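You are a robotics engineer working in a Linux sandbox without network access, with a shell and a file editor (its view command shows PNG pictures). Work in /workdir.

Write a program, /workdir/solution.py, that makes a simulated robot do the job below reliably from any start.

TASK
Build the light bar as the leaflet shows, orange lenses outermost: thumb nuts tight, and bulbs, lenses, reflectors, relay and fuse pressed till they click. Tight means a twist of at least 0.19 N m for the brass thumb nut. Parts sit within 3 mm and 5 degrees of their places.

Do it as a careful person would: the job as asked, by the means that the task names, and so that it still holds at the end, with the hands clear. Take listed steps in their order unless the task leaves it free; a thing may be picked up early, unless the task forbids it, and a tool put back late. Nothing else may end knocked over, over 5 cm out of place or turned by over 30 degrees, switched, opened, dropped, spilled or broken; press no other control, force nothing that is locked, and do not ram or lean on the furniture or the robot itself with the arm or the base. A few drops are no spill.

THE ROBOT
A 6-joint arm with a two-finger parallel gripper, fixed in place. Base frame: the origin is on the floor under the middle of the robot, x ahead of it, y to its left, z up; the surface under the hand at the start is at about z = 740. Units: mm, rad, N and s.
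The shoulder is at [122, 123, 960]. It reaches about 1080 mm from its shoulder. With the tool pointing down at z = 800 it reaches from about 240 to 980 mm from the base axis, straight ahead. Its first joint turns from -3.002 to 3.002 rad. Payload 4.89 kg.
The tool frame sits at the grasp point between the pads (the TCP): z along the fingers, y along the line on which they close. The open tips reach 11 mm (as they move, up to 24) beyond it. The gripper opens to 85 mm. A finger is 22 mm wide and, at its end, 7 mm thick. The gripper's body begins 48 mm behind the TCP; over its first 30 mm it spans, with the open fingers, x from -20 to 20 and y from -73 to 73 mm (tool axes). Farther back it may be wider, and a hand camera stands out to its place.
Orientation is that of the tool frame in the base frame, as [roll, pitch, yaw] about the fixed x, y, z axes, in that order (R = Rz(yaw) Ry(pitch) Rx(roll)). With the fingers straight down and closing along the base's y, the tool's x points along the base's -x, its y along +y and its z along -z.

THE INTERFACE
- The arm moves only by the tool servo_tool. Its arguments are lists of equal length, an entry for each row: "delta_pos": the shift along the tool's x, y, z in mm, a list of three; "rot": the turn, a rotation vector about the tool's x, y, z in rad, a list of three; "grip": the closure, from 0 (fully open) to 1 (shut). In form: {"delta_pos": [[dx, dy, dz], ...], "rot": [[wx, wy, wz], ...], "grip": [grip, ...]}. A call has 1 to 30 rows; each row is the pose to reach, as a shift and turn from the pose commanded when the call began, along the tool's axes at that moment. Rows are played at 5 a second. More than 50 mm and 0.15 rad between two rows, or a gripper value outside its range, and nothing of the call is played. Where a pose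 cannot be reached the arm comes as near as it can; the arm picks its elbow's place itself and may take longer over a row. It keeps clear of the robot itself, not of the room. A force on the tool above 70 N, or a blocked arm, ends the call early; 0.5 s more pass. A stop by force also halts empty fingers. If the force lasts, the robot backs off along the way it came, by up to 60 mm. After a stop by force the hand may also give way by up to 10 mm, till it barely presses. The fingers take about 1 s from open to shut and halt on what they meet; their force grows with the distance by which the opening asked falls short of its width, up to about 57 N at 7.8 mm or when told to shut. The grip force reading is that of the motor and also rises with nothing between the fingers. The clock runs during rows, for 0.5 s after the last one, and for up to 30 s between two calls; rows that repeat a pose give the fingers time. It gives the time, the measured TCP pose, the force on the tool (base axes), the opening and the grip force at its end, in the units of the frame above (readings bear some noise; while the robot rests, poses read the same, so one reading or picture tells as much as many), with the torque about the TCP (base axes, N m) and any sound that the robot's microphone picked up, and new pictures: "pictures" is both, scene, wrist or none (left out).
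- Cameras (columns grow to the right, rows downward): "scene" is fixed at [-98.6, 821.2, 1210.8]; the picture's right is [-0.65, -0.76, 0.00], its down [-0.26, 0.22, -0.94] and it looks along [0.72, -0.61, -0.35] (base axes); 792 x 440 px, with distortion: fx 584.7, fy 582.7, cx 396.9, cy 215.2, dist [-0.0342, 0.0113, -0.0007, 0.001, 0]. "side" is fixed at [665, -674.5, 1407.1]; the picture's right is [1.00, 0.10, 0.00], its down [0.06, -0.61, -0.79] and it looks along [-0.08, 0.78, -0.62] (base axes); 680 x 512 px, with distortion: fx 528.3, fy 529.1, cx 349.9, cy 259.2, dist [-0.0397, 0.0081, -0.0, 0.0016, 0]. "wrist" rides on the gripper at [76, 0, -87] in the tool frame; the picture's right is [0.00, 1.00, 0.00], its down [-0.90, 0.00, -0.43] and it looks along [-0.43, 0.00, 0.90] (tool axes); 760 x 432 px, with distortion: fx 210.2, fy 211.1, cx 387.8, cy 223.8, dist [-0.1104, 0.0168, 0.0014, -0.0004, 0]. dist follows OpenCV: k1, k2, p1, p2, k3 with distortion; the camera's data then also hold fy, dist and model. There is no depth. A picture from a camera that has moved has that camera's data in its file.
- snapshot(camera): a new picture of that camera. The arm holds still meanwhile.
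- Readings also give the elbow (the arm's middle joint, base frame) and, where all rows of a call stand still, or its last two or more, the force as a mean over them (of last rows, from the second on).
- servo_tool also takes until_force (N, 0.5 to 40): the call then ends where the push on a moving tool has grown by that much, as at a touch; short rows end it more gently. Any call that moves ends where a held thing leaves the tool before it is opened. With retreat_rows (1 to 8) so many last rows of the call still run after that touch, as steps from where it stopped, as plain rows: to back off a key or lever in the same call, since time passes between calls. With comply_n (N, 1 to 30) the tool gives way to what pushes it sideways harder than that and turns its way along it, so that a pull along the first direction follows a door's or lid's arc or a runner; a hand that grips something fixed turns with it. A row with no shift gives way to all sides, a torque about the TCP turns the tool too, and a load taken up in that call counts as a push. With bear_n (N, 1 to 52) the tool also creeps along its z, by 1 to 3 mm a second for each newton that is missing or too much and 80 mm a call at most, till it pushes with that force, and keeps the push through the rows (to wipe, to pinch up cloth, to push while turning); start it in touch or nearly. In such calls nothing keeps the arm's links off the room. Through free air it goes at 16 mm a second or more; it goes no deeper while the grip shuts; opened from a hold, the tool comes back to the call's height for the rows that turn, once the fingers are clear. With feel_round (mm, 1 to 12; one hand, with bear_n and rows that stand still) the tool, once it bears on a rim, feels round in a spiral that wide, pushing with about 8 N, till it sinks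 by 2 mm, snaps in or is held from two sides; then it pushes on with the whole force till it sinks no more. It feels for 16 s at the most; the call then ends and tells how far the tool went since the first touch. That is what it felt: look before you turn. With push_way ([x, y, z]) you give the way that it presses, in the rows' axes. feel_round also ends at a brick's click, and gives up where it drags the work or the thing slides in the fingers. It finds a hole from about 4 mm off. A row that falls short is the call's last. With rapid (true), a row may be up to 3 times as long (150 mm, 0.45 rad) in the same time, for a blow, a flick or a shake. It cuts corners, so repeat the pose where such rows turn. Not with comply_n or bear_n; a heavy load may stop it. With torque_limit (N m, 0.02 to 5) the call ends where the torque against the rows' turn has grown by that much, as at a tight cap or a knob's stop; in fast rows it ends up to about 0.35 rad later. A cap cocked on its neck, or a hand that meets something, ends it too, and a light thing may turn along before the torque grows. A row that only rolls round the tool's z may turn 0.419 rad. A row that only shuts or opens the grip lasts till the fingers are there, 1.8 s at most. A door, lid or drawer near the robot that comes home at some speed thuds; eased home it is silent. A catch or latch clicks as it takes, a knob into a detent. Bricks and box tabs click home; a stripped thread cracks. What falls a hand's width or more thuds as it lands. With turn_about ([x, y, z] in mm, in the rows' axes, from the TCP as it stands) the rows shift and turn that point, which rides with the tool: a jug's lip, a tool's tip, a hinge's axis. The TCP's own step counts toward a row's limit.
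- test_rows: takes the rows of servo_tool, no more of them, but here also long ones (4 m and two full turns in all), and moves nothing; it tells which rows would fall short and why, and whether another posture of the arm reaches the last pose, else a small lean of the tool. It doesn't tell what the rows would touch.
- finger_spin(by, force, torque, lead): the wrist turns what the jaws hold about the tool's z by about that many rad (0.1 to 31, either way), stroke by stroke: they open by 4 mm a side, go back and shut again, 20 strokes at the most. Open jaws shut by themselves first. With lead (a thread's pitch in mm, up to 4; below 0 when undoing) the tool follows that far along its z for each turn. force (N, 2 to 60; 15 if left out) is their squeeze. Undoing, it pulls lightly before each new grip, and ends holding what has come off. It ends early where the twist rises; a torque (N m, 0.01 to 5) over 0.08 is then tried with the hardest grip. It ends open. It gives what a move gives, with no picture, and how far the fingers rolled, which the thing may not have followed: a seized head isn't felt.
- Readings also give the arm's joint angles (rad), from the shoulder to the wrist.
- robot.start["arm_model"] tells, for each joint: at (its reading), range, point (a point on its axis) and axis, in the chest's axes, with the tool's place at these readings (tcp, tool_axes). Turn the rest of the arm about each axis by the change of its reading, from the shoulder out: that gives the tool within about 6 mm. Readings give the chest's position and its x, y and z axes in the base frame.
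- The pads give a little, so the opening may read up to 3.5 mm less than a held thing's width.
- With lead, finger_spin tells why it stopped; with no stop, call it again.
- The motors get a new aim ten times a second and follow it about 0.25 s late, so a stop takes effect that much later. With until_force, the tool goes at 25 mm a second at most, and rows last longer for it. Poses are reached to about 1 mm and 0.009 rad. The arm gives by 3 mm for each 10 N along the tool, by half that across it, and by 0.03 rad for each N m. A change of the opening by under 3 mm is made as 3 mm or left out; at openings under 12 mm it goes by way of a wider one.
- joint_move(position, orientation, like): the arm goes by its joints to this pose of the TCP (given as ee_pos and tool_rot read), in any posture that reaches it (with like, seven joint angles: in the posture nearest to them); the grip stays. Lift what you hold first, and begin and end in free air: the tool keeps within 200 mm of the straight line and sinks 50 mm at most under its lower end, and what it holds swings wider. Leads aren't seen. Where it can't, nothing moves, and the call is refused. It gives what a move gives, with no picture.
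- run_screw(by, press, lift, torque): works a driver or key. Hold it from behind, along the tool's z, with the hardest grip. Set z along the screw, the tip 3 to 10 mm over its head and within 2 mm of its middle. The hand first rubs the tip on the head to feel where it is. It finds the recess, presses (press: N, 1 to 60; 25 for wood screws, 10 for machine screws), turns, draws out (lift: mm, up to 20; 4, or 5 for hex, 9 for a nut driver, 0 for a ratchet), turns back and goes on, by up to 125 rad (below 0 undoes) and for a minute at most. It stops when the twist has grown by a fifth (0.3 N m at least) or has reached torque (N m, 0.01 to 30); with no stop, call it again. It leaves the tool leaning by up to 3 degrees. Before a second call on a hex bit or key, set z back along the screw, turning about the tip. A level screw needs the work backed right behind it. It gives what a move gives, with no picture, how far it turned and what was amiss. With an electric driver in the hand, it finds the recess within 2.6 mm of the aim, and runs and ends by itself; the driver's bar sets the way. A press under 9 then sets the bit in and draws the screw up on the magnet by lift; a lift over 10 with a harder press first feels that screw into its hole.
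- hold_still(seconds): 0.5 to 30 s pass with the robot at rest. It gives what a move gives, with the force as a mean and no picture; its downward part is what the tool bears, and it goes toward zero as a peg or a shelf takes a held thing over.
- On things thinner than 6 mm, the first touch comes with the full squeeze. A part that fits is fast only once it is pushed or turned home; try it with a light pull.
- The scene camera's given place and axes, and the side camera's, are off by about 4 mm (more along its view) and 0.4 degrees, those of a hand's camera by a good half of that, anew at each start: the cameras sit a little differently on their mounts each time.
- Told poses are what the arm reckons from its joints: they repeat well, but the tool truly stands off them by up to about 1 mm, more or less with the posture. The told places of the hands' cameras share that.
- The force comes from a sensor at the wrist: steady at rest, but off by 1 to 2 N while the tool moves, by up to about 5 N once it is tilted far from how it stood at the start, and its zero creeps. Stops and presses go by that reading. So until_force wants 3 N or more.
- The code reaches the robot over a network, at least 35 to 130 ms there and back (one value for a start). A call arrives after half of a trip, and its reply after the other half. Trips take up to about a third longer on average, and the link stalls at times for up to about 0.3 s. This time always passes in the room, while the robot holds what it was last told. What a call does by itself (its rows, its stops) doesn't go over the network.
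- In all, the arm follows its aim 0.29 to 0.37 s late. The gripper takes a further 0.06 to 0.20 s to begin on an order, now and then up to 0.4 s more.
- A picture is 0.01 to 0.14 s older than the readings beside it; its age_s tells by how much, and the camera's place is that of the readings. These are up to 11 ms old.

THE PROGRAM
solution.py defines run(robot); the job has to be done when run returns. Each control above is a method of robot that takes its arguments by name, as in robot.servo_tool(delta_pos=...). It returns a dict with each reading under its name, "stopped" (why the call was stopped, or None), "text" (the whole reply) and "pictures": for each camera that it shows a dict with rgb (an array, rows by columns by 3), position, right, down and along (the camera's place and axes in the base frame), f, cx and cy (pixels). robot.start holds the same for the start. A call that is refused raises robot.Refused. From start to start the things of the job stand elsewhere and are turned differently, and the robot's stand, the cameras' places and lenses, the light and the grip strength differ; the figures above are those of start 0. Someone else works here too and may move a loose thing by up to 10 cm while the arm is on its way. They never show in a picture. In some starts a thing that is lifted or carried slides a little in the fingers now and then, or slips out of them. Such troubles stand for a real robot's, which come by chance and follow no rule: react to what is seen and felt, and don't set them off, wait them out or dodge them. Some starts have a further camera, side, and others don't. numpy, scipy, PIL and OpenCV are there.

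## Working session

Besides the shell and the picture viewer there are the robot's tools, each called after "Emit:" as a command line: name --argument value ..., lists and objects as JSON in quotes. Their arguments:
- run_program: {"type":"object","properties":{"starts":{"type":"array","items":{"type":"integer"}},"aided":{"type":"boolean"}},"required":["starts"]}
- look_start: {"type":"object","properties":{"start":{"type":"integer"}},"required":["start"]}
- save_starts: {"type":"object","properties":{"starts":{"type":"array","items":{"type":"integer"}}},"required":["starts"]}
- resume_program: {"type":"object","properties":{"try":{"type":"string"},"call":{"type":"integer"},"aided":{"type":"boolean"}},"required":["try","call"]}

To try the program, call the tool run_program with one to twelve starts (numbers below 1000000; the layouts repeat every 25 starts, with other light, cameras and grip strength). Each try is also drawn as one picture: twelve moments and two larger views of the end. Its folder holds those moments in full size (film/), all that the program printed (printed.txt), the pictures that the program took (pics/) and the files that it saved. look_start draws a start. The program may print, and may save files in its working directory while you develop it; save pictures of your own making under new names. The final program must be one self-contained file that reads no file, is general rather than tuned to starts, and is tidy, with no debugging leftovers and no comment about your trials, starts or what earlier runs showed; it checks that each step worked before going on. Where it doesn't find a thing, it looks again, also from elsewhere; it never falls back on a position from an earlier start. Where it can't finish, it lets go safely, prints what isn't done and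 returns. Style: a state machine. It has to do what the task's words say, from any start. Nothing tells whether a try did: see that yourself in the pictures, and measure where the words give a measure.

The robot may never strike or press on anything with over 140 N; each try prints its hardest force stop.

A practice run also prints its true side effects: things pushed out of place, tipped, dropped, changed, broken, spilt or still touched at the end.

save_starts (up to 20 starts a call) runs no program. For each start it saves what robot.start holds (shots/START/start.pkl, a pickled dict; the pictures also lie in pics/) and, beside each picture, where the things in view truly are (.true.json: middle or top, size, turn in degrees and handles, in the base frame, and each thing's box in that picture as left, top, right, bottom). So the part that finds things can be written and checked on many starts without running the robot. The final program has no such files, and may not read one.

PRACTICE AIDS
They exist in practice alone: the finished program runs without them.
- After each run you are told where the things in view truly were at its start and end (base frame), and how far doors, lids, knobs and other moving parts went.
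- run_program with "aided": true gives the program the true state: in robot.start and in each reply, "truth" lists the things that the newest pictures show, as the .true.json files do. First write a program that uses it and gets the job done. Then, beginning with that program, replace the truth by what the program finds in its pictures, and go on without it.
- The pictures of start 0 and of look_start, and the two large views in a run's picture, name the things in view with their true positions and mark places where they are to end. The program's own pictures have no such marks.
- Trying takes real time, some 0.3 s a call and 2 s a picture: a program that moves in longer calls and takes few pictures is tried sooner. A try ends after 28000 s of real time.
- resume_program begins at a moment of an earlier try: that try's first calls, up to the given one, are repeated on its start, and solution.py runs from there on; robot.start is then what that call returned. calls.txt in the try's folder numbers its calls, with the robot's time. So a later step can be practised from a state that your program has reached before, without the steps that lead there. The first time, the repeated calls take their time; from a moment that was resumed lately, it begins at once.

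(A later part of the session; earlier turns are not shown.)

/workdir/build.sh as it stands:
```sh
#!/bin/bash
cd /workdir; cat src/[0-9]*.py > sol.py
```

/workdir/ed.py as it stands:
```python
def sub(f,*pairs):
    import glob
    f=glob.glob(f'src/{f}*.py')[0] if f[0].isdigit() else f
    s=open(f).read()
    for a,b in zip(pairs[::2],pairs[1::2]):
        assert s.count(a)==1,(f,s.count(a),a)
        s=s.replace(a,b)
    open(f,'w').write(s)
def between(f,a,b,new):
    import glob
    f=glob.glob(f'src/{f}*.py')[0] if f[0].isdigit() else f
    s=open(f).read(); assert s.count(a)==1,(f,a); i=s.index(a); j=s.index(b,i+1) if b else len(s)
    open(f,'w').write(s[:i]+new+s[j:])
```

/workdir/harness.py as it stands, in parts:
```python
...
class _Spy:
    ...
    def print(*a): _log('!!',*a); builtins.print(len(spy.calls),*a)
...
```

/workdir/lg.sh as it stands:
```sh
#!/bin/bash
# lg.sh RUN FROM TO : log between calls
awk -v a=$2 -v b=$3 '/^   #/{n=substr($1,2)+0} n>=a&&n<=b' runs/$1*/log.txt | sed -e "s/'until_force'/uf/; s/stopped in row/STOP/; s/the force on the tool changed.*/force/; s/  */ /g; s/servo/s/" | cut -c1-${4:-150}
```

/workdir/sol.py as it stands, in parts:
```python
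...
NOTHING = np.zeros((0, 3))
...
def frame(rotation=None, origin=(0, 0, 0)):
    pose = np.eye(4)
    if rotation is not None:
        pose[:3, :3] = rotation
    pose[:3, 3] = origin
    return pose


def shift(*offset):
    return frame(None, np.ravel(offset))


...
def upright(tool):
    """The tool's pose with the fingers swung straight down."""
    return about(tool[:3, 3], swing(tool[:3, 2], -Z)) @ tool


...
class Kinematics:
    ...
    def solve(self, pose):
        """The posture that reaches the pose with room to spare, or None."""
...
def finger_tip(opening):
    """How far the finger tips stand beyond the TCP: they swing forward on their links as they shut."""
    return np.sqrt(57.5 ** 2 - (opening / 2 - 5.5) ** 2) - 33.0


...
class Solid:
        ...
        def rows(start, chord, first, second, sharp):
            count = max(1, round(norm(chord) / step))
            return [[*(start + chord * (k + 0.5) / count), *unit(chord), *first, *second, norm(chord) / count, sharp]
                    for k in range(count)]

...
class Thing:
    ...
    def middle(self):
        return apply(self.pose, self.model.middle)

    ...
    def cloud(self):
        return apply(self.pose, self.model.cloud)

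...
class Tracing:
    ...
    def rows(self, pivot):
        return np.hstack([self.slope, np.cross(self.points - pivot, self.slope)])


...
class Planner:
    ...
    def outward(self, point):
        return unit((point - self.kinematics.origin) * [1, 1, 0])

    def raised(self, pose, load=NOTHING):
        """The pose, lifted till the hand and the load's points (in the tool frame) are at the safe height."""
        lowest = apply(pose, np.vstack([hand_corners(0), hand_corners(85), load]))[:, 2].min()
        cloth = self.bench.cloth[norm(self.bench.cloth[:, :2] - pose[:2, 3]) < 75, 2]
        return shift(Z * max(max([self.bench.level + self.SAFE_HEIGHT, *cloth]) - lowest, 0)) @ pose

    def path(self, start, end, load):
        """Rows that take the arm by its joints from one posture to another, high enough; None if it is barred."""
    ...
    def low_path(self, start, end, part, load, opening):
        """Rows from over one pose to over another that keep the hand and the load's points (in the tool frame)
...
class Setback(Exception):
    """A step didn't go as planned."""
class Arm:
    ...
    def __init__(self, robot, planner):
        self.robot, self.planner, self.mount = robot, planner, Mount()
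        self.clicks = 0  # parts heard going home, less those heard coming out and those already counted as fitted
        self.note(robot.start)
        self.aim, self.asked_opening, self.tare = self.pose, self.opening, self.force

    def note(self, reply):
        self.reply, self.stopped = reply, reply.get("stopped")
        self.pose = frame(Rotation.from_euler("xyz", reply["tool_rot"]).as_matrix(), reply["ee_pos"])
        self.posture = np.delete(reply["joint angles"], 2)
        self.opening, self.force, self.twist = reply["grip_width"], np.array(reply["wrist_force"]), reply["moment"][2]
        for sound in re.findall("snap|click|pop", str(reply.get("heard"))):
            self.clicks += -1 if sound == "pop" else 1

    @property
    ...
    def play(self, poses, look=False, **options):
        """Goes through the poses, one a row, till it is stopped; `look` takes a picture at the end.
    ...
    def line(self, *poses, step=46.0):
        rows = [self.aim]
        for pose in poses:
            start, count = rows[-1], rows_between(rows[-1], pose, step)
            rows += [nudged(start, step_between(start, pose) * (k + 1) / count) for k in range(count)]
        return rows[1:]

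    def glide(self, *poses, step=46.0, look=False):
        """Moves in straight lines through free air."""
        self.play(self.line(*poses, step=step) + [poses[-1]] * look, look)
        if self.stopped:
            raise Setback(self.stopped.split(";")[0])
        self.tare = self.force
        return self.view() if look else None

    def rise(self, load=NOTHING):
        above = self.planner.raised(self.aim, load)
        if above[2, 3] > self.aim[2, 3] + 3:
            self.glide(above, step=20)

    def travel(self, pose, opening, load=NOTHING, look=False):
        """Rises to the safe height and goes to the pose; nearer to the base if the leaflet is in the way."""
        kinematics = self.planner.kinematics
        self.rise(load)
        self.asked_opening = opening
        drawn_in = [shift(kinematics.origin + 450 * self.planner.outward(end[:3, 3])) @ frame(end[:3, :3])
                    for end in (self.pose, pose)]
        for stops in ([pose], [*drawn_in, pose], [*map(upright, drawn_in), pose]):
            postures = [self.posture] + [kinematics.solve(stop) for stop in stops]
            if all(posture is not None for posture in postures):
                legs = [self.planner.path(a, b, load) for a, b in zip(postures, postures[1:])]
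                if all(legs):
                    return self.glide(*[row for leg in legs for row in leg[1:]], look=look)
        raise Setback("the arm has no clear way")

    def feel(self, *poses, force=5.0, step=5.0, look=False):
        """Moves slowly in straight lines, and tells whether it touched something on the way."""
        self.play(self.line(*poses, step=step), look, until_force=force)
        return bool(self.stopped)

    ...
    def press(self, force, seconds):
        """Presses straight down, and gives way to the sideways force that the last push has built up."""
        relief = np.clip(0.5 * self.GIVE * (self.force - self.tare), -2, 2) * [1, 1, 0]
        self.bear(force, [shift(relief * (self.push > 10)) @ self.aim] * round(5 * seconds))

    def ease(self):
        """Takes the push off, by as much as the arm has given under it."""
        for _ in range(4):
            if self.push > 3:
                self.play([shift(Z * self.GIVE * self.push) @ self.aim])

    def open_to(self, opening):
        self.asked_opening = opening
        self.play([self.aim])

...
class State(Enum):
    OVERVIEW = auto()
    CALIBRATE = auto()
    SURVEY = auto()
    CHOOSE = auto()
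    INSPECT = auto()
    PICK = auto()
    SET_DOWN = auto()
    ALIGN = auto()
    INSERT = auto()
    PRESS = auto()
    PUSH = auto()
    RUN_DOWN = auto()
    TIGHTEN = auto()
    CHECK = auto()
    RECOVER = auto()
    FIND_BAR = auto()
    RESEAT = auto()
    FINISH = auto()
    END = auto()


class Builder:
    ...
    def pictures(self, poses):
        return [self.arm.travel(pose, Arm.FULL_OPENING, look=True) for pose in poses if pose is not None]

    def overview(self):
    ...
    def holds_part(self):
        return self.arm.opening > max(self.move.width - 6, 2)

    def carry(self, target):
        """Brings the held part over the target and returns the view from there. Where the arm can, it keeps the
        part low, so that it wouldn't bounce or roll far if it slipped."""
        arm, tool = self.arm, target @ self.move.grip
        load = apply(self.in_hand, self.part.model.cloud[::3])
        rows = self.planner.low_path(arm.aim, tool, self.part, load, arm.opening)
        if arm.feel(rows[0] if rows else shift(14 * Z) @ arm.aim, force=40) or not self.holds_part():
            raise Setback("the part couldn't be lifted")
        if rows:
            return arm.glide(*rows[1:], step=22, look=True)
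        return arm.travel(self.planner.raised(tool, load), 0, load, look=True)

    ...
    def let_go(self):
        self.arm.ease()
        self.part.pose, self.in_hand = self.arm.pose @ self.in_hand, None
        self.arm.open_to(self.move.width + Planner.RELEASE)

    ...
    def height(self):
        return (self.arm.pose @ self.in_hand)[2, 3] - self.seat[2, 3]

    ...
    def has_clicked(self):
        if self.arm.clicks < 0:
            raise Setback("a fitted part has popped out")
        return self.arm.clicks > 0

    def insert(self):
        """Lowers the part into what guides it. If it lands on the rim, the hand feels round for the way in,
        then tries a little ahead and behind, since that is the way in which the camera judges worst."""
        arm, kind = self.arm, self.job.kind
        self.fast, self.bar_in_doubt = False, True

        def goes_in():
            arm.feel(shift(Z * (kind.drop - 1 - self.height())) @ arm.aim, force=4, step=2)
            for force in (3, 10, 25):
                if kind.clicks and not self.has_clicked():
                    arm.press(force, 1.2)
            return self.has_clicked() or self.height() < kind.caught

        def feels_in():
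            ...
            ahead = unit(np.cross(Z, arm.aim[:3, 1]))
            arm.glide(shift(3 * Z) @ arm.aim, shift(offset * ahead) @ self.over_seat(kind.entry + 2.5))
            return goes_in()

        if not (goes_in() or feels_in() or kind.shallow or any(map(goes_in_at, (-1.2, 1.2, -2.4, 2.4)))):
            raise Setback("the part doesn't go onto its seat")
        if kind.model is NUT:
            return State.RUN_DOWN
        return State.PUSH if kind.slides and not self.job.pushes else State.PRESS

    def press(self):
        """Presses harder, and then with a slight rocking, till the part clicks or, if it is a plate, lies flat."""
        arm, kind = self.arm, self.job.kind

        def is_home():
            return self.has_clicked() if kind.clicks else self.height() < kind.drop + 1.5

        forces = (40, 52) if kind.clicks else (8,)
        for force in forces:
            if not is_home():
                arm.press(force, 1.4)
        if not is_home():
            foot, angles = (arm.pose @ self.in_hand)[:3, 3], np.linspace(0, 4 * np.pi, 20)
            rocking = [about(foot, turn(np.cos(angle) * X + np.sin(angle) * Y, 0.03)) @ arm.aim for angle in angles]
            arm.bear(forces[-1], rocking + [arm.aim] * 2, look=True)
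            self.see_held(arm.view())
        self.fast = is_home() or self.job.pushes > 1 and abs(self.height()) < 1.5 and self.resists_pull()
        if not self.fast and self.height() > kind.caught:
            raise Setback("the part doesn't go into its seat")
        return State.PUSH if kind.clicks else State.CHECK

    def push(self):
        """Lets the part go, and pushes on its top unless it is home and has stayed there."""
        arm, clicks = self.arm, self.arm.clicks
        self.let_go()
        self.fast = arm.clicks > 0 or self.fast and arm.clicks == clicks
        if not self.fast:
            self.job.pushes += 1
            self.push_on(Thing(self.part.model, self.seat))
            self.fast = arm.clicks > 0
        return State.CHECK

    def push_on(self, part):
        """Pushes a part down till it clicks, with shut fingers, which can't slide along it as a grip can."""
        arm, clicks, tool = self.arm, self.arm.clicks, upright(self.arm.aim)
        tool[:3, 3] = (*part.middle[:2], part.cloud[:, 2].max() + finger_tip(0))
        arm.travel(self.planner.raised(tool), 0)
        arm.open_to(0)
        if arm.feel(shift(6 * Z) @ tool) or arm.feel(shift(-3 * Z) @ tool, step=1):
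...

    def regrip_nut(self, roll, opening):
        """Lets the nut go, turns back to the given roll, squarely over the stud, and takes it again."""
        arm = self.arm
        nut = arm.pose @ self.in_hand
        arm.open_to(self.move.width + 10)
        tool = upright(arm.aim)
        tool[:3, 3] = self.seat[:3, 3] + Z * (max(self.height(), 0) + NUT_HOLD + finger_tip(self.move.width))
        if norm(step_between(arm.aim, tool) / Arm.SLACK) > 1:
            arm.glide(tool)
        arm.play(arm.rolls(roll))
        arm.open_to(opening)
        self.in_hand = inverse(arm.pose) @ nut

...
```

```bash
cd /workdir && cat mk.py harness.py; head -40 extra.py; sed -n '455,463p' runs/031_start57/calls.txt | cut -c1-120
```

```text
# mk.py [only=0,2,..] [resume=RUN:CALL]  -> solution.py with dev harness
import glob,sys,os,pickle,base64
os.system('./build.sh'); a=dict(x.split('=') for x in sys.argv[1:]); res=None
if 'resume' in a:
    r,c=a['resume'].split(':'); res=base64.b64encode(pickle.load(open(glob.glob(f'runs/{r}*/rec.pkl')[0],'rb'))['saves'][int(c)])
only=[int(i) for i in a['only'].split(',')] if 'only' in a else None
open('solution.py','w').write(open('sol.py').read()+open('harness.py').read()+f'_ONLY={only}\n_RESUME={res}\n'+(open(a['extra']).read() if 'extra' in a else ''))
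os.system('python lint.py')


# ======== dev harness
import pickle, io, base64, time, traceback
np.set_printoptions(precision=2, suppress=True, linewidth=200)
_MODELS=[BAR,*BOARDS,LEAFLET,*KINDS,*KINDS.values()]
class _P(pickle.Pickler):
    def persistent_id(s,o):
        if isinstance(o,(Model,Kind)): return ('m',[o is m for m in _MODELS].index(True))
        if isinstance(o,type) and o in (Thing,Job,Bench,Mount,Move): return ('c',o.__name__)
class _U(pickle.Unpickler):
    def persistent_load(s,p): return _MODELS[p[1]] if p[0]=='m' else globals()[p[1]]
def _dumps(o):
    f=io.BytesIO(); _P(f).dump(o); return f.getvalue()
_LOG=[]
def _log(*a): _LOG.append(' '.join(str(x) for x in a))
def _name(m): return KINDS[m].name if m in KINDS else 'bar' if m is BAR else 'leaflet' if m is LEAFLET else 'board'
class _Spy:
    def __init__(s,robot): s.r=robot; s.start=robot.start; s.Refused=robot.Refused; s.calls=[]; s.npic=0
    def __getattr__(s,name):
        def f(**kw):
            r=getattr(s.r,name)(**kw); q=dict(r); q['pictures']={k:{a:b for a,b in p.items() if a!='rgb'} for k,p in r['pictures'].items()}
            s.calls.append((name,kw,q))
            o={k:v for k,v in kw.items() if k not in('delta_pos','rot','grip','pictures','push_way')}
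            extra=[l for l in r['text'].split('\n') if l.split(':')[0] not in ('time','ee_pos','tool_rot','wrist_force','moment','grip_width','grasp_force','joint angles','elbow','chest position','chest axes','mean force',"joints allow a turn about the tool's z of",'truth') and not l.startswith('stopped')]
            _log(f"   #{len(s.calls)} t{r['time']:.0f} {name[:5]}{len(kw.get('grip',[]))}{'P' if r['pictures'] else ''} {o or ''} {r['ee_pos']} F{r['wrist_force']} Mz{r['moment'][2]} w{r['grip_width']} g{r['grasp_force']}",(r['stopped'] or '')[:60],'|'.join(extra)[:120])
            return r
        return f
_lk=likeness
def likeness(thing,views,*a,**k):
    p=thing.pose; m=thing.middle; r=_lk(thing,views,*a,**k)
    if len(views)<3 and not _Q or len(a)>1 and len(views)==3 and thing.model in KINDS: _log(f'   like {_name(thing.model)} {r:.2f} d{thing.middle-m} r{rotvec(thing.pose@inverse(p))/DEG}')
    return r
_HELD=[]; _SPY=[]; _Q=[]; _fh=find_in_hand
def find_in_hand(model,in_hand,skew,view):
    _HELD.append((len(_SPY[0].calls),KINDS[model].name,in_hand,skew)); _Q.append(1); t=_fh(model,in_hand,skew,view); _Q.pop(); n=inverse(view.tool)@t.pose
    _log(f'   held {t.likeness:.2f} d{apply(n,model.middle)-apply(in_hand,model.middle)} r{rotvec(n@inverse(in_hand))/DEG} at{t.middle}'); return t
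def run(robot,save=True):
    spy=_Spy(robot); _SPY.append(spy); t0=time.time(); state=State.OVERVIEW; saves={}
    if _RESUME:
        bench,jobs,mount,start,surveys=_U(io.BytesIO(base64.b64decode(_RESUME))).load(); spy.start={**start,**robot.start,'arm_model':start['arm_model']}
    b=Builder(spy)
    if _RESUME:
        b.bench=b.planner.bench=bench; b.jobs=jobs; b.arm.mount=mount; b.surveys=surveys; state=State.CHOOSE
        for j,n in zip(jobs,leaflet_jobs()): j.spot=n.spot if not _ONLY else j.spot
    elif _ONLY: b.jobs=[b.jobs[i] for i in _ONLY]
    def wrap_(st):
        f=getattr(b,st.name.lower(),None)
        def g():
            if st is State.CHOOSE: saves[len(spy.calls)]=_dumps((b.bench,b.jobs,b.arm.mount,{k:spy.start[k] for k in('arm_model','chest position')},b.surveys))
            else: _log(st.name,b.job or '',f'@{len(spy.calls)} real{time.time()-t0:.0f}')
            r=f()
            if st is State.SURVEY: _log('   ',[(_name(t.model)[:6],round(float(t.likeness),1)) for t in b.bench.loose],'cloth',len(b.bench.cloth))
            if st is State.CALIBRATE: _log('   bar',b.bench.bar.pose[:3,3],'mount',b.arm.mount.pose[:3,3])
            if r is State.PICK:
                m=b.move; L=lambda p:int(angle_between(p[:3,2],-Z)/DEG*(1 if p[2,0]>-.02 else -1))
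                _log(f'   part {b.part.middle} z{b.part.pose[:3,2]} {b.part.likeness:.2f} move {m.cost:.1f} final={m.final} skew {m.skew/DEG:.0f} lean {L(m.pose@m.grip)},{L(m.target@m.grip)} w{m.width:.1f} open{m.opening:.0f} tip{apply(m.grip,Z*finger_tip(m.width))}')
            if st is State.INSERT: _log('   seat',b.seat[:3,3])
            return r
        setattr(b,st.name.lower(),g)
    for st in State: wrap_(st)
    h=b.height
    def height(): v=h(); _log(f'   height {v:.1f}'); return v
    b.height=height
    global print
    import builtins
    def print(*a): _log('!!',*a); builtins.print(len(spy.calls),*a)
    try: b.run(state)
    except BaseException: _log(traceback.format_exc()); builtins.print(traceback.format_exc()[-600:])
    builtins.print(f'done {sum(j.done for j in b.jobs)}/{len(b.jobs)} calls {len(spy.calls)} real {time.time()-t0:.0f}')
    if save:
        open('log.txt','w').write('\n'.join(_LOG)+'\n'); pickle.dump(dict(start={k:v for k,v in spy.start.items() if k!='pictures'},calls=spy.calls,saves=saves,held=_HELD,resume=_RESUME,only=_ONLY),open('rec.pkl','wb'))
    return b

_CALLS=[{'delta_pos': [[0.04203358492024023, 0.003691028109187755, 1.9040375505899192], [0.08406716984048046, 0.007382056218261823, 3.808075101179611], [0.12610075476071714, 0.011073084327335891, 5.7121126517694165], [0.16813433968095737, 0.014764112436523646, 7.616150202359336]], 'rot': [[0.0, 0.0, 0.0], [0.0, 0.0, 0.0], [0.0, 0.0, 0.0], [0.0, 0.0, 0.0]], 'grip': [1.0, 1.0, 1.0, 1.0], 'pictures': 'none', 'until_force': 4}, {'delta_pos': [[0.0, 0.0, 0.0], [0.0, 0.0, 0.0], [0.0, 0.0, 0.0], [0.0, 0.0, 0.0], [0.0, 0.0, 0.0], [0.0, 0.0, 0.0]], 'rot': [[0.0, 0.0, 0.0], [0.0, 0.0, 0.0], [0.0, 0.0, 0.0], [0.0, 0.0, 0.0], [0.0, 0.0, 0.0], [0.0, 0.0, 0.0]], 'grip': [1.0, 1.0, 1.0, 1.0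, 1.0, 1.0], 'pictures': 'none', 'bear_n': 25, 'push_way': [0.022809522989485194, 0.001885597461889655, 0.9997380507829057]}]
_run0=Builder.run
def _run(b,state):
    for kw in _CALLS: b.arm.note(b.arm.robot.servo_tool(**kw))
    print('clicks',b.arm.clicks)
    b.arm.aim=b.arm.pose; b.arm.asked_opening=0
    b.jobs=b.jobs[:13]; b.job=b.jobs[12]; b.in_hand=np.array([[-0.9997418570428928, 0.004141291415512936, -0.022339851876006192, 0.22051298365049377], [0.004207208714066619, 0.9999869316484595, -0.002904466755983472, 0.08058946790640675], [0.022327531687725503, -0.0029977054078299324, -0.9997462153421848, 26.555563023352875], [0.0, 0.0, 0.0, 1.0]])
    b.part=min((t for t in b.bench.loose if t.model is RED_LENS),key=lambda t:norm(t.middle-[279,653,763]))
    b.seat=b.bench.seat(b.job); b.bar_in_doubt=True
    pose=min(twins(RED_LENS,b.part.pose,True),key=lambda p:b.planner.effort(p@inverse(b.in_hand)))
    b.move=Move(0,pose,inverse(b.in_hand),48,64,b.seat,True)
    _run0(b,State.PRESS)
Builder.run=_run
455 1074.1 s servo_tool
456 1075.6 s servo_tool
457 1076.4 s servo_tool
458 1077.5 s servo_tool
459 1080.1 s servo_tool
460 1081.4 s servo_tool
461 1084.5 s servo_tool
462 1086.4 s servo_tool
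463 1088.2 s servo_tool
```

```bash
cd /workdir && grep -h "servo22P" runs/02[0-4]*/log.txt runs/031*/log.txt runs/01[5-9]*/log.txt | grep bear_n | sed 's/  */ /g' | cut -c1-130; cat src/35_models.py | cut -c1-160 | head -40; cat ed.py
```

```text
 #551 t1322 servo22P {'bear_n': 52} [585.9, 100.0, 776.3] F[-5.6, 0.3, 51.1] Mz-0.11 w43.7 g49.3 
 #527 t1368 servo22P {'bear_n': 52} [686.6, 137.6, 776.1] F[-5.1, 0.9, 52.0] Mz0.0 w43.6 g47.2 
 #551 t1417 servo22P {'bear_n': 52} [685.1, 137.2, 776.2] F[-6.1, 2.5, 52.6] Mz0.24 w43.2 g47.2 
 #576 t1466 servo22P {'bear_n': 52} [683.9, 136.8, 776.0] F[-4.3, -7.0, 50.7] Mz0.21 w43.6 g47.9 
 #601 t1518 servo22P {'bear_n': 52} [682.9, 136.5, 776.1] F[-3.2, 0.1, 52.9] Mz0.04 w43.2 g47.5 
 #531 t1166 servo22P {'bear_n': 52} [798.4, 314.7, 802.6] F[-7.1, -3.8, 52.2] Mz-0.13 w28.1 g48.3 
 #564 t1249 servo22P {'bear_n': 52} [802.5, 316.5, 803.4] F[-5.9, -1.1, 51.0] Mz0.01 w28.1 g47.4 
 #499 t1219 servo22P {'bear_n': 52} [679.6, 533.7, 789.2] F[-6.3, -3.0, 53.2] Mz0.25 w47.9 g46.8 
 #526 t1274 servo22P {'bear_n': 52} [678.9, 533.6, 789.2] F[-6.1, -1.3, 53.5] Mz0.03 w47.9 g45.4 
 #560 t1344 servo22P {'bear_n': 52} [677.8, 533.3, 789.3] F[-7.6, -5.1, 51.8] Mz0.29 w47.9 g44.9 heard: pop
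 #476 t1121 servo22P {'bear_n': 52} [758.1, 338.0, 789.2] F[-8.9, -0.9, 52.9] Mz0.26 w48.1 g51.0 
 #502 t1171 servo22P {'bear_n': 52} [757.6, 338.0, 789.1] F[-9.2, 1.3, 52.6] Mz0.25 w48.1 g49.7 
 #528 t1222 servo22P {'bear_n': 52} [758.0, 337.5, 789.1] F[-9.0, -2.6, 53.0] Mz0.03 w48.1 g51.4 
 #635 t1545 servo22P {'bear_n': 52} [695.0, 277.1, 789.7] F[1.2, -2.0, 50.9] Mz-0.16 w29.2 g48.8 
 #475 t1144 servo22P {'bear_n': 52} [677.9, 431.9, 794.5] F[-5.0, -6.5, 51.6] Mz0.04 w14.0 g46.7 
 #684 t1640 servo22P {'bear_n': 52} [691.1, 284.2, 802.2] F[-4.0, -7.8, 51.5] Mz-0.37 w28.1 g47.1 
 #643 t1522 servo22P {'bear_n': 52} [588.8, 205.4, 777.2] F[-4.8, -1.9, 49.6] Mz0.06 w29.2 g45.4 
 #179 t420 servo22P {'bear_n': 52} [856.4, 319.8, 791.4] F[-9.0, -1.6, 50.5] Mz-0.01 w48.0 g53.3 
 #196 t459 servo22P {'bear_n': 52} [855.6, 324.9, 789.3] F[-5.5, -1.3, 53.2] Mz0.27 w48.0 g53.2 
 #210 t489 servo22P {'bear_n': 52} [854.7, 326.2, 789.4] F[-10.7, -2.2, 52.6] Mz0.28 w48.0 g52.7 
 #224 t522 servo22P {'bear_n': 52} [853.8, 325.7, 789.2] F[-3.8, -1.3, 51.1] Mz0.01 w48.0 g53.8 
 #238 t555 servo22P {'bear_n': 52} [852.6, 326.0, 789.2] F[-4.1, -0.2, 52.4] Mz-0.02 w48.0 g53.2 
 #257 t593 servo22P {'bear_n': 52} [851.3, 326.2, 789.3] F[-6.5, 1.8, 51.4] Mz0.01 w48.0 g52.6 
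 #274 t633 servo22P {'bear_n': 52} [851.8, 326.2, 789.3] F[-8.7, -0.5, 52.4] Mz-0.01 w48.0 g52.9 
 #288 t665 servo22P {'bear_n': 52} [850.8, 326.9, 789.3] F[-7.7, -0.4, 51.9] Mz0.28 w48.0 g52.8 
 #302 t695 servo22P {'bear_n': 52} [849.1, 327.6, 789.4] F[-9.2, -1.2, 53.5] Mz0.25 w48.0 g52.8 
 #316 t727 servo22P {'bear_n': 52} [849.0, 326.9, 789.2] F[-6.0, 0.2, 52.6] Mz-0.04 w48.0 g53.0 
 #335 t767 servo22P {'bear_n': 52} [848.5, 327.0, 789.2] F[-7.7, -1.4, 52.4] Mz-0.02 w48.0 g53.9 
 #352 t805 servo22P {'bear_n': 52} [847.6, 327.3, 789.2] F[-9.2, -2.2, 51.6] Mz-0.03 w48.0 g52.7 
 #366 t837 servo22P {'bear_n': 52} [846.0, 327.9, 789.3] F[-10.1, -2.4, 52.7] Mz0.0 w48.0 g51.4 
 #385 t876 servo22P {'bear_n': 52} [844.8, 327.7, 789.2] F[-9.9, 0.3, 52.3] Mz-0.03 w48.0 g52.0 
 #392 t927 servo22P {'bear_n': 52} [691.0, 433.3, 795.2] F[-8.9, 4.2, 51.9] Mz0.29 w13.3 g61.6 
 #292 t1502 servo22P {'bear_n': 52} [633.5, 275.5, 792.4] F[-9.1, 1.7, 52.4] Mz-0.05 w8.6 g61.5 
 #313 t1545 servo22P {'bear_n': 52} [633.8, 275.9, 792.3] F[-8.1, -2.4, 53.8] Mz-0.02 w8.6 g61.9 
 #335 t1589 servo22P {'bear_n': 52} [633.7, 276.1, 792.4] F[-8.7, -2.4, 52.3] Mz-0.03 w8.6 g61.5 
 #356 t1633 servo22P {'bear_n': 52} [634.2, 275.8, 792.4] F[-8.3, -1.1, 52.2] Mz-0.05 w8.6 g61.1 
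 #378 t1677 servo22P {'bear_n': 52} [633.9, 275.4, 792.3] F[-7.1, -3.2, 51.3] Mz-0.01 w8.6 g61.8 
 #400 t1722 servo22P {'bear_n': 52} [633.7, 275.8, 792.4] F[-7.1, -1.2, 51.6] Mz-0.04 w8.6 g61.8 
 #421 t1766 servo22P {'bear_n': 52} [633.8, 275.4, 792.3] F[-9.2, 2.7, 53.2] Mz-0.06 w8.6 g61.6 
 #442 t1810 servo22P {'bear_n': 52} [634.1, 275.2, 792.4] F[-7.8, -1.4, 50.7] Mz-0.05 w8.6 g61.6 
 #463 t1854 servo22P {'bear_n': 52} [633.7, 275.3, 792.3] F[-9.8, -0.5, 53.4] Mz-0.08 w8.6 g61.2 
 #485 t1899 servo22P {'bear_n': 52} [634.1, 275.6, 792.2] F[-10.7, -1.2, 52.6] Mz-0.03 w8.6 g61.1 
 #506 t1942 servo22P {'bear_n': 52} [634.1, 275.6, 792.6] F[-9.7, -0.7, 51.9] Mz-0.02 w8.6 g61.9 
 #527 t1985 servo22P {'bear_n': 52} [633.8, 276.0, 792.3] F[-10.1, 1.9, 52.8] Mz-0.04 w8.6 g62.0 
 #548 t2029 servo22P {'bear_n': 52} [634.1, 275.5, 792.3] F[-6.5, -0.6, 50.6] Mz-0.27 w8.6 g61.4 
# ---------------------------------------------------------------- the kit

BAR_TOP, BOARD_TOP = 14.0, 8.5
LAMPS = [(-140, 26), (140, 26)]
HOLES, BAYS = (-62, 62), (-26, 26)
STUDS = [(x + dx, y) for x, y in LAMPS for dx in HOLES]
PEGS = [(-140, -36), (140, -36)]
RELAY_SOCKET, FUSE_SOCKET = (0, 30), (0, -30)

BAR = Model([Solid([(3, 2.6), (11, 2.8), (13, 2), (BAR_TOP, 0.1)], "white", (217, 62), boxy=True, soft=(0, 1, 3)),
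             box((34, 34), (BAR_TOP, 26.5), "black", RELAY_SOCKET, 3),
             box((36, 16), (BAR_TOP, 27.5), "black", FUSE_SOCKET, 3),
             *[drum(5, (BAR_TOP, 40), "steel", at) for at in STUDS],
             *[drum(8, (BAR_TOP, 19), "black", at) for at in PEGS],
             *[drum(8, [BAR_TOP], "brass", (x + dx, y)) for x, y in LAMPS for dx in BAYS]], 3)


def board(holder, height):
    return Model([box((199.6, 323.6), (0, BOARD_TOP), "wood"),
                  box(holder, (BOARD_TOP, height), "grey", (68, -106.5), 2),
                  *[box((8, 50), (BOARD_TOP, 16.5), "any", (x, 134)) for x in (-45, 45)],
                  *[box((19.6, 19.6), (BOARD_TOP, 16.6), "grey", (x, -140.5), 2) for x in (-43, 19)],
                  *[drum(11.8, [16.6], "any", (x, -140.5)) for x in (-43, 19)]], 3)


BOARDS = [board((31.8, 31.8), 20.6), board((33.7, 15.7), 21.6)]
LEAFLET = Model([box((420, 297), (-1, 0), "white", (0, 148.5))], 6)
LEAFLET_STANCE = turn(X, 60 * DEG)
GASKET = Model([box((148, 56), (0, 4), "black", corner=7),
                *[drum(7.4, [4], "any", (x, 0)) for x in HOLES],
                *[drum(12.5, [4], "any", (x, 0)) for x in BAYS]], 2.5)
BACK = Model([box((148, 56), (0, 9.8), "grey", corner=7),
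              *[box((1.4, 41.5), (9.8, 14.6), "grey", (x + dx, 0)) for x in BAYS for dx in (-18.1, 18.1)],
              *[box((34.8, 1.4), (9.8, 14.6), "grey", (x, y)) for x in BAYS for y in (-20, 20)],
              *[box((34.8, 38.6), [9.8], "steel", (x, 0)) for x in BAYS],
              *[drum(18, (9.8, 13.2), "steel", (x, 0)) for x in BAYS],
              *[drum(11, [13.2], "any", (x, 0)) for x in BAYS],
              *[drum(7, [9.8], "any", (x, 0)) for x in HOLES]], 2.5)
NUT = Model([drum(16, (0, 4), "brass"),
             Solid([(4, 8), (6, 11.8), (17.6, 11.8), (18, 3.3)], ["brass"] * 4 + ["any"]),
def sub(f,*pairs):
    import glob
    f=glob.glob(f'src/{f}*.py')[0] if f[0].isdigit() else f
    s=open(f).read()
    for a,b in zip(pairs[::2],pairs[1::2]):
        assert s.count(a)==1,(f,s.count(a),a)
        s=s.replace(a,b)
    open(f,'w').write(s)
def between(f,a,b,new):
    import glob
    f=glob.glob(f'src/{f}*.py')[0] if f[0].isdigit() else f
    s=open(f).read(); assert s.count(a)==1,(f,a); i=s.index(a); j=s.index(b,i+1) if b else len(s)
    open(f,'w').write(s[:i]+new+s[j:])
```

```bash
cd /workdir && for f in runs/031_start{52,53,61,63,65,67,68,69,74,85}/log.txt runs/024*/log.txt; do grep -B1 -A3 "servo22P {'bear_n'" $f | sed 's/  */ /g' | cut -c1-100; done | head -50
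```

```text
 #634 t1540 servo7 {'bear_n': 52} [694.8, 277.3, 796.4] F[-0.9, -4.2, 50.2] Mz-0.04 w29.2 g48.7 
 #635 t1545 servo22P {'bear_n': 52} [695.0, 277.1, 789.7] F[1.2, -2.0, 50.9] Mz-0.16 w29.2 g48.8 
 held 0.49 d[-7.6 0.02 -4.31] r[-0.01 -4.42 0.02] at[725.95 273.5 776.84]
 height 5.9
PUSH fuse @635 real3902
 #474 t1139 servo7 {'bear_n': 52} [677.8, 432.0, 794.5] F[-5.3, -4.1, 51.8] Mz0.05 w14.0 g46.4 
 #475 t1144 servo22P {'bear_n': 52} [677.9, 431.9, 794.5] F[-5.0, -6.5, 51.6] Mz0.04 w14.0 g46.7 
 held 0.20 d[ 8.15 -0.04 5.9 ] r[-0.01 0.01 0. ] at[677.84 431.91 763.14]
 height -12.0
PUSH left outer bulb @475 real3211
--
 #683 t1635 servo7 {'bear_n': 52} [691.1, 284.9, 804.2] F[-1.9, -6.3, 51.2] Mz-0.26 w28.1 g47.0 
 #684 t1640 servo22P {'bear_n': 52} [691.1, 284.2, 802.2] F[-4.0, -7.8, 51.5] Mz-0.37 w28.1 g47.1 
 held 1.36 d[-1.08 -0.11 -1.16] r[-0.03 -6.31 -0.01] at[690.37 266.32 778.05]
 height 4.3
PUSH relay @684 real4456
 #642 t1517 servo7 {'bear_n': 52} [591.5, 205.4, 784.9] F[0.2, -0.1, 45.3] Mz0.12 w29.2 g45.7 
 #643 t1522 servo22P {'bear_n': 52} [588.8, 205.4, 777.2] F[-4.8, -1.9, 49.6] Mz0.06 w29.2 g45.4 
 held 0.25 d[3.14 0. 0.99] r[-0.13 7.6 0.19] at[617.05 205.64 757.07]
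 height -14.1
PUSH fuse @643 real3717
 #530 t1161 servo7 {'bear_n': 52} [797.8, 314.6, 807.0] F[-8.4, -3.0, 53.7] Mz-0.01 w28.1 g47.4 
 #531 t1166 servo22P {'bear_n': 52} [798.4, 314.7, 802.6] F[-7.1, -3.8, 52.2] Mz-0.13 w28.1 g48.3 
 held 1.04 d[-1.38 0.04 -3.65] r[-0.02 2.16 0.03] at[801.95 314.78 783.35]
 height 8.9
!! relay: the part doesn't go into its seat
--
 #563 t1244 servo7 {'bear_n': 52} [801.9, 316.5, 808.2] F[-6.3, -2.6, 50.5] Mz0.01 w28.1 g47.7 
 #564 t1249 servo22P {'bear_n': 52} [802.5, 316.5, 803.4] F[-5.9, -1.1, 51.0] Mz0.01 w28.1 g47.4 
 held 1.09 d[-1.57 0.01 -3.27] r[ 0.01 2.27 -0.02] at[805.98 316.44 783.28]
 height 8.8
!! relay: the part doesn't go into its seat
```

```bash
cd /workdir && for s in 52 53 61 63 65 67 68 69 74 85; do n=$(grep "servo22P {'bear_n'" runs/031_start$s/log.txt | sed 's/ *#//; s/ .*//'); for k in $n; do echo "== $s"; ./lg.sh 031_start$s $((k-8)) $((k+13)) 95 | grep -E "bear_n|height|heard|INSERT|STOP"; done; done
```

```text
== 61
INSERT fuse @628 real3794
 height 15.4
 #629 t1529 s9 {uf: 4} [697.4, 277.2, 804.6] F[3.3, -0.9, -0.1] Mz-0.04 w29.2 g48.4 STOP 6: for
 #630 t1531 s6 {'bear_n': 3} [697.5, 276.8, 804.0] F[3.3, -1.2, 2.5] Mz-0.05 w29.2 g48.9 
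 #631 t1533 s6 {'bear_n': 10} [697.1, 277.0, 800.7] F[3.3, -3.3, 6.2] Mz-0.02 w29.2 g48.2 
 #632 t1535 s6 {'bear_n': 25} [696.4, 277.1, 799.9] F[0.2, -2.7, 24.3] Mz0.1 w29.2 g49.3 
 height 6.2
 #633 t1537 s7 {'bear_n': 40} [695.8, 277.0, 798.5] F[-1.0, -3.4, 39.3] Mz0.13 w29.2 g49.1 
 #634 t1540 s7 {'bear_n': 52} [694.8, 277.3, 796.4] F[-0.9, -4.2, 50.2] Mz-0.04 w29.2 g48.7 
 #635 t1545 s22P {'bear_n': 52} [695.0, 277.1, 789.7] F[1.2, -2.0, 50.9] Mz-0.16 w29.2 g48.8 
 height 5.9
 #644 t1557 s10 {uf: 5.0} [725.7, 273.6, 818.6] F[0.2, 0.4, 1.4] Mz0.0 w0.0 g39.3 STOP 4: force
 #645 t1560 s8 {'bear_n': 12} [725.9, 273.4, 818.0] F[-0.7, -1.5, 11.6] Mz0.01 w0.0 g38.7 
 #646 t1562 s8 {'bear_n': 30} [725.9, 273.4, 812.6] F[-5.8, -3.3, 30.4] Mz-0.05 w0.0 g39.1 hear
== 65
 #468 t1128 s5 {'bear_n': 8, 'feel_round': 3} [677.7, 432.4, 804.4] F[0.4, -0.7, 0.2] Mz0.08 w1
 height 5.7
 #469 t1130 s4 {uf: 4} [677.7, 432.4, 804.4] F[0.1, -0.7, -0.1] Mz0.07 w14.0 g46.9 STOP 3: forc
 #470 t1132 s6 {'bear_n': 3} [677.7, 432.4, 804.4] F[-0.6, -1.0, 3.9] Mz0.05 w14.0 g47.5 
 #471 t1133 s6 {'bear_n': 10} [677.6, 432.5, 804.3] F[-2.3, -2.2, 9.4] Mz0.04 w14.0 g46.3 
 #472 t1135 s6 {'bear_n': 25} [677.3, 432.5, 804.2] F[-7.2, -4.6, 26.2] Mz-0.01 w14.0 g46.9 
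 height 5.6
 #473 t1137 s7 {'bear_n': 40} [677.7, 432.3, 801.3] F[-6.8, -4.2, 37.4] Mz0.01 w14.0 g46.6 
 #474 t1139 s7 {'bear_n': 52} [677.8, 432.0, 794.5] F[-5.3, -4.1, 51.8] Mz0.05 w14.0 g46.4 
 #475 t1144 s22P {'bear_n': 52} [677.9, 431.9, 794.5] F[-5.0, -6.5, 51.6] Mz0.04 w14.0 g46.7 
 height -12.0
 #484 t1156 s9 {uf: 5.0} [690.7, 431.7, 815.5] F[1.2, -0.1, 0.0] Mz0.03 w0.0 g37.3 STOP 8: forc
 #485 t1158 s8 {'bear_n': 12} [690.8, 431.8, 815.3] F[0.4, -0.8, 13.0] Mz0.01 w0.0 g36.7 
 #486 t1160 s8 {'bear_n': 30} [690.6, 431.5, 814.4] F[-5.7, -5.3, 29.8] Mz-0.02 w0.0 g37.1 hear
== 65
INSERT relay @677 real4380
 height 14.2
 #678 t1625 s8 {uf: 4} [691.3, 284.4, 804.7] F[1.8, -2.5, -0.5] Mz-0.14 w28.1 g47.3 STOP 7: for
 #679 t1627 s6 {'bear_n': 3} [691.3, 284.4, 804.6] F[1.4, -3.0, 1.9] Mz-0.14 w28.1 g46.7 
 #680 t1629 s6 {'bear_n': 10} [691.3, 284.5, 804.6] F[0.2, -4.1, 8.8] Mz-0.2 w28.1 g46.9 
 #681 t1631 s6 {'bear_n': 25} [691.2, 284.7, 804.5] F[-2.1, -3.7, 25.6] Mz-0.22 w28.1 g46.7 
 height 6.2
 #682 t1633 s7 {'bear_n': 40} [691.2, 285.0, 804.4] F[-5.9, -6.4, 41.8] Mz-0.33 w28.1 g46.8 
 #683 t1635 s7 {'bear_n': 52} [691.1, 284.9, 804.2] F[-1.9, -6.3, 51.2] Mz-0.26 w28.1 g47.0 
 #684 t1640 s22P {'bear_n': 52} [691.1, 284.2, 802.2] F[-4.0, -7.8, 51.5] Mz-0.37 w28.1 g47.1 
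 height 4.3
 #691 t1648 s3 {uf: 5.0} [689.4, 265.3, 826.1] F[0.5, 0.0, 0.9] Mz0.01 w0.0 g37.2 STOP 3: force
 #692 t1650 s8 {'bear_n': 12} [690.5, 265.2, 822.4] F[0.0, -2.5, 11.3] Mz0.03 w0.0 g37.3 
 #693 t1653 s8 {'bear_n': 30} [689.3, 265.0, 817.3] F[-7.2, -1.9, 28.5] Mz0.02 w0.0 g36.5 heard
== 69
 #636 t1506 s5 {'bear_n': 8, 'feel_round': 3} [593.0, 205.3, 796.4] F[1.6, -0.6, 2.0] Mz0.14 w2
 height 6.6
 #637 t1507 s4 {uf: 4} [593.0, 205.3, 796.4] F[1.9, 0.2, 2.2] Mz0.17 w29.2 g45.4 STOP 3: force
 #638 t1509 s6 {'bear_n': 3} [593.1, 205.3, 796.4] F[1.5, 0.1, 2.2] Mz0.15 w29.2 g45.8 
 #639 t1511 s6 {'bear_n': 10} [592.7, 205.3, 796.1] F[1.0, -0.3, 10.0] Mz0.09 w29.2 g45.1 
 #640 t1512 s6 {'bear_n': 25} [592.2, 205.5, 795.8] F[0.2, -0.1, 23.8] Mz0.1 w29.2 g45.9 
 height 6.8
 #641 t1514 s7 {'bear_n': 40} [591.8, 205.3, 794.9] F[-0.9, 0.4, 39.4] Mz0.14 w29.2 g45.3 
 #642 t1517 s7 {'bear_n': 52} [591.5, 205.4, 784.9] F[0.2, -0.1, 45.3] Mz0.12 w29.2 g45.7 
 #643 t1522 s22P {'bear_n': 52} [588.8, 205.4, 777.2] F[-4.8, -1.9, 49.6] Mz0.06 w29.2 g45.4 
 height -14.1
 #652 t1534 s10 {uf: 5.0} [619.5, 205.5, 817.7] F[0.3, 0.6, 0.6] Mz0.01 w0.0 g37.4 STOP 5: forc
 #653 t1536 s8 {'bear_n': 12} [620.3, 205.5, 816.4] F[-1.5, 0.2, 12.2] Mz0.01 w0.0 g36.0 
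 #654 t1538 s8 {'bear_n': 30} [619.8, 205.2, 812.5] F[-4.6, -1.7, 28.4] Mz0.03 w0.0 g35.6 heard
```

```bash
cd /workdir && cat > a7.py <<'E'
import glob,re
for f in sorted(glob.glob('runs/031*/log.txt')+glob.glob('runs/024*/log.txt')):
    L=open(f).read().split('\n')
    for i,l in enumerate(L):
        if l.startswith('PRESS') and not re.search('gasket|back',l):
            h=[x for x in L[i-3:i] if 'height' in x]
            if not h: continue
            h=float(h[-1].split()[1]); j=i+1
            while L[j].startswith(' '): j+=1
            out=[re.search(r"bear_n': (\d+)",x)[1] for x in L[i:j] if 'snap' in x]
            if h>2.2: print(f[5:16],l.split('@')[0][6:],h,out)
E
python a7.py
```

```text
024_start51 relay  4.2 ['40']
024_start55 left outer bulb  2.5 ['40']
024_start58 right outer bulb  2.4 ['40']
024_start60 right inner bulb  2.4 ['40']
024_start60 relay  10.8 []
024_start60 relay  10.7 []
024_start60 relay  4.4 ['40']
024_start64 right outer bulb  2.7 ['40']
024_start64 relay  5.0 ['40']
024_start66 right outer bulb  2.7 ['40']
024_start66 relay  4.3 ['40']
024_start70 relay  4.7 ['40']
024_start73 relay  4.4 ['40']
031_start52 left outer bulb  2.5 ['40']
031_start52 right outer bulb  2.9 ['40']
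031_start52 right inner bulb  2.5 ['40']
031_start52 relay  4.3 ['40']
031_start56 right outer bulb  2.6 ['40']
031_start56 left orange lens  2.6 ['52']
031_start56 relay  3.7 ['40']
031_start61 relay  4.6 ['40']
031_start61 fuse  6.2 []
031_start63 right outer bulb  2.3 ['40']
031_start65 left outer bulb  5.6 []
031_start65 right inner bulb  2.9 ['40']
031_start65 relay  6.2 []
031_start68 relay  3.0 ['40']
031_start69 right outer bulb  4.4 ['40']
031_start69 fuse  6.8 []
031_start74 right inner bulb  2.9 ['40']
031_start85 right inner bulb  2.5 ['40']
031_start85 relay  3.9 ['40']
```

```bash
cd /workdir && cat > e4.py <<'E'
from ed import *
sub('70','''        self.clicks = 0  # parts heard going home, less those heard coming out and those already counted as fitted
''','''        self.snaps = 0  # parts heard going home
        self.clicks = 0  # the same, less those heard coming out and those already counted as fitted
''','''            self.clicks += -1 if sound == "pop" else 1
''','''            self.snaps += sound != "pop"
            self.clicks += -1 if sound == "pop" else 1
''')
between('70','    def travel(','    def feel(','''    def route(self, pose, load=NOTHING):
        """Rows that lead to the pose, nearer to the base if the leaflet is in the way; None if there is no way."""
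        kinematics = self.planner.kinematics
        drawn_in = [shift(kinematics.origin + 450 * self.planner.outward(end[:3, 3])) @ frame(end[:3, :3])
                    for end in (self.pose, pose)]
        for stops in ([pose], [*drawn_in, pose], [*map(upright, drawn_in), pose]):
            postures = [self.posture] + [kinematics.solve(stop) for stop in stops]
            if all(posture is not None for posture in postures):
                legs = [self.planner.path(a, b, load) for a, b in zip(postures, postures[1:])]
                if all(legs):
                    return [row for leg in legs for row in leg[1:]]
        return None

    def travel(self, pose, opening, load=NOTHING, look=False):
        """Rises to the safe height and goes to the pose."""
        self.rise(load)
        self.asked_opening, rows = opening, self.route(pose, load)
        if not rows:
            raise Setback("the arm has no clear way")
        return self.glide(*rows, look=look)

''')
sub('80','''        return [self.arm.travel(pose, Arm.FULL_OPENING, look=True) for pose in poses if pose is not None]
''','''        """The views from those of the poses that the arm can get to."""
        self.arm.rise()
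        views = [self.arm.travel(pose, Arm.FULL_OPENING, look=True)
                 for pose in poses if pose is not None and self.arm.route(pose)]
        if not views:
            raise Setback("the arm can't get to where it would look")
        return views
''','''        self.fast, self.bar_in_doubt = False, True
''','''        self.fast, self.bar_in_doubt, arm.snaps = False, True, 0
''','''        return State.PUSH if kind.slides and not self.job.pushes else State.PRESS
''','''        binds = kind.clicks and self.height() > 5
        return State.PUSH if (kind.slides or binds) and self.job.pushes % 2 == 0 else State.PRESS
''','''    RESEAT = auto()
''','''    RESEAT = auto()
    PRY = auto()
''','''        if arm.feel(rows[0] if rows else shift(14 * Z) @ arm.aim, force=40) or not self.holds_part():
            raise Setback("the part couldn't be lifted")
''','''        if arm.feel(rows[0] if rows else shift(14 * Z) @ start, force=40) or arm.push < -8:
            arm.play(arm.line(start, step=4))
            self.let_go()
            raise Setback("the part is stuck")
        if not self.holds_part():
            raise Setback("the part has slipped out")
''','''        arm, tool = self.arm, target @ self.move.grip
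''','''        arm, start, tool = self.arm, self.arm.aim, target @ self.move.grip
''','low_path(arm.aim, tool','low_path(start, tool')
between('80','    def press(self):','    def regrip_nut(','''    def press(self):
        """Presses harder, till the part clicks or, if it is a plate, lies flat."""
        kind = self.job.kind
        if kind.clicks:
            for force in (40, 52):
                if not self.has_clicked():
                    self.arm.press(force, 1.4)
            return State.PUSH
        if self.height() >= kind.drop + 1.5:
            self.arm.press(8, 1.4)
        self.fast = self.height() < kind.drop + 1.5
        return State.CHECK

    def push(self):
        """Lets the part go, and pushes on its top unless it is known to be home. A click that came along with
        a pop counts only after that push; which part has popped is found out later."""
        arm, home = self.arm, self.arm.clicks > 0
        self.let_go()
        if not home and arm.clicks <= 0:
            self.job.pushes += 1
            self.push_on(Thing(self.part.model, self.seat))
        self.fast = home or arm.snaps > 0
        return State.CHECK

    def push_on(self, part):
        """Pushes a part down till it clicks, with shut fingers, which can't slide along it as a grip can."""
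        arm, clicks, tool = self.arm, self.arm.clicks, upright(self.arm.aim)
        tool[:3, 3] = (*part.middle[:2], part.cloud[:, 2].max() + finger_tip(0))
        arm.travel(self.planner.raised(tool), 0)
        arm.open_to(0)
        if not arm.feel(shift(6 * Z) @ tool):
            arm.feel(shift(-3 * Z) @ tool, step=1)
        for force in (12, 30, 52, 52):
            if arm.clicks <= clicks:
                arm.press(force, 1.6)
        arm.ease()

''')
E
python e4.py; grep -h "servo22P {'bear_n': 8" runs/0[123]*/log.txt | wc -l; grep -A4 "servo22P {'bear_n': 8" runs/0[123]*/log.txt | sed 's/  */ /g; s/runs.//; s/log.txt//' | grep -E "height|servo22" | cut -c1-110 | head -20
```

```text
8
013_start1/: #57 t157 servo22P {'bear_n': 8} [857.0, 343.1, 781.0] F[-2.4, 0.4, 6.5] Mz-0.05 w56.0 g52.9 
013_start1/- height 6.1
013_start1/- height 6.1
013_start1/: #122 t304 servo22P {'bear_n': 8} [856.5, 351.1, 786.9] F[-0.2, 0.8, 6.0] Mz-0.03 w56.0 g53.6 
013_start1/- height 15.3
013_start1/- height 15.3
013_start1/: #136 t338 servo22P {'bear_n': 8} [857.2, 350.4, 786.2] F[-0.9, -1.4, 5.4] Mz-0.04 w56.0 g53.1 
013_start1/- height 15.1
013_start1/- height 15.1
013_start1/: #147 t364 servo22P {'bear_n': 8} [857.1, 350.9, 786.1] F[-0.8, 0.0, 7.4] Mz-0.02 w56.0 g51.0 
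013_start1/- height 15.1
013_start1/- height 15.1
013_start1/: #158 t391 servo22P {'bear_n': 8} [857.3, 351.3, 786.3] F[-2.0, -1.1, 5.7] Mz0.01 w56.0 g53.2 
013_start1/- height 15.1
013_start1/- height 15.1
013_start1/: #169 t415 servo22P {'bear_n': 8} [857.6, 351.3, 786.3] F[-1.8, -1.6, 6.5] Mz-0.05 w56.0 g52.8 
013_start1/- height 15.0
013_start1/- height 15.0
013_start1/: #181 t444 servo22P {'bear_n': 8} [857.0, 351.1, 786.3] F[-3.3, -0.7, 8.7] Mz-0.01 w56.0 g52.4 
013_start1/- height 15.4
```

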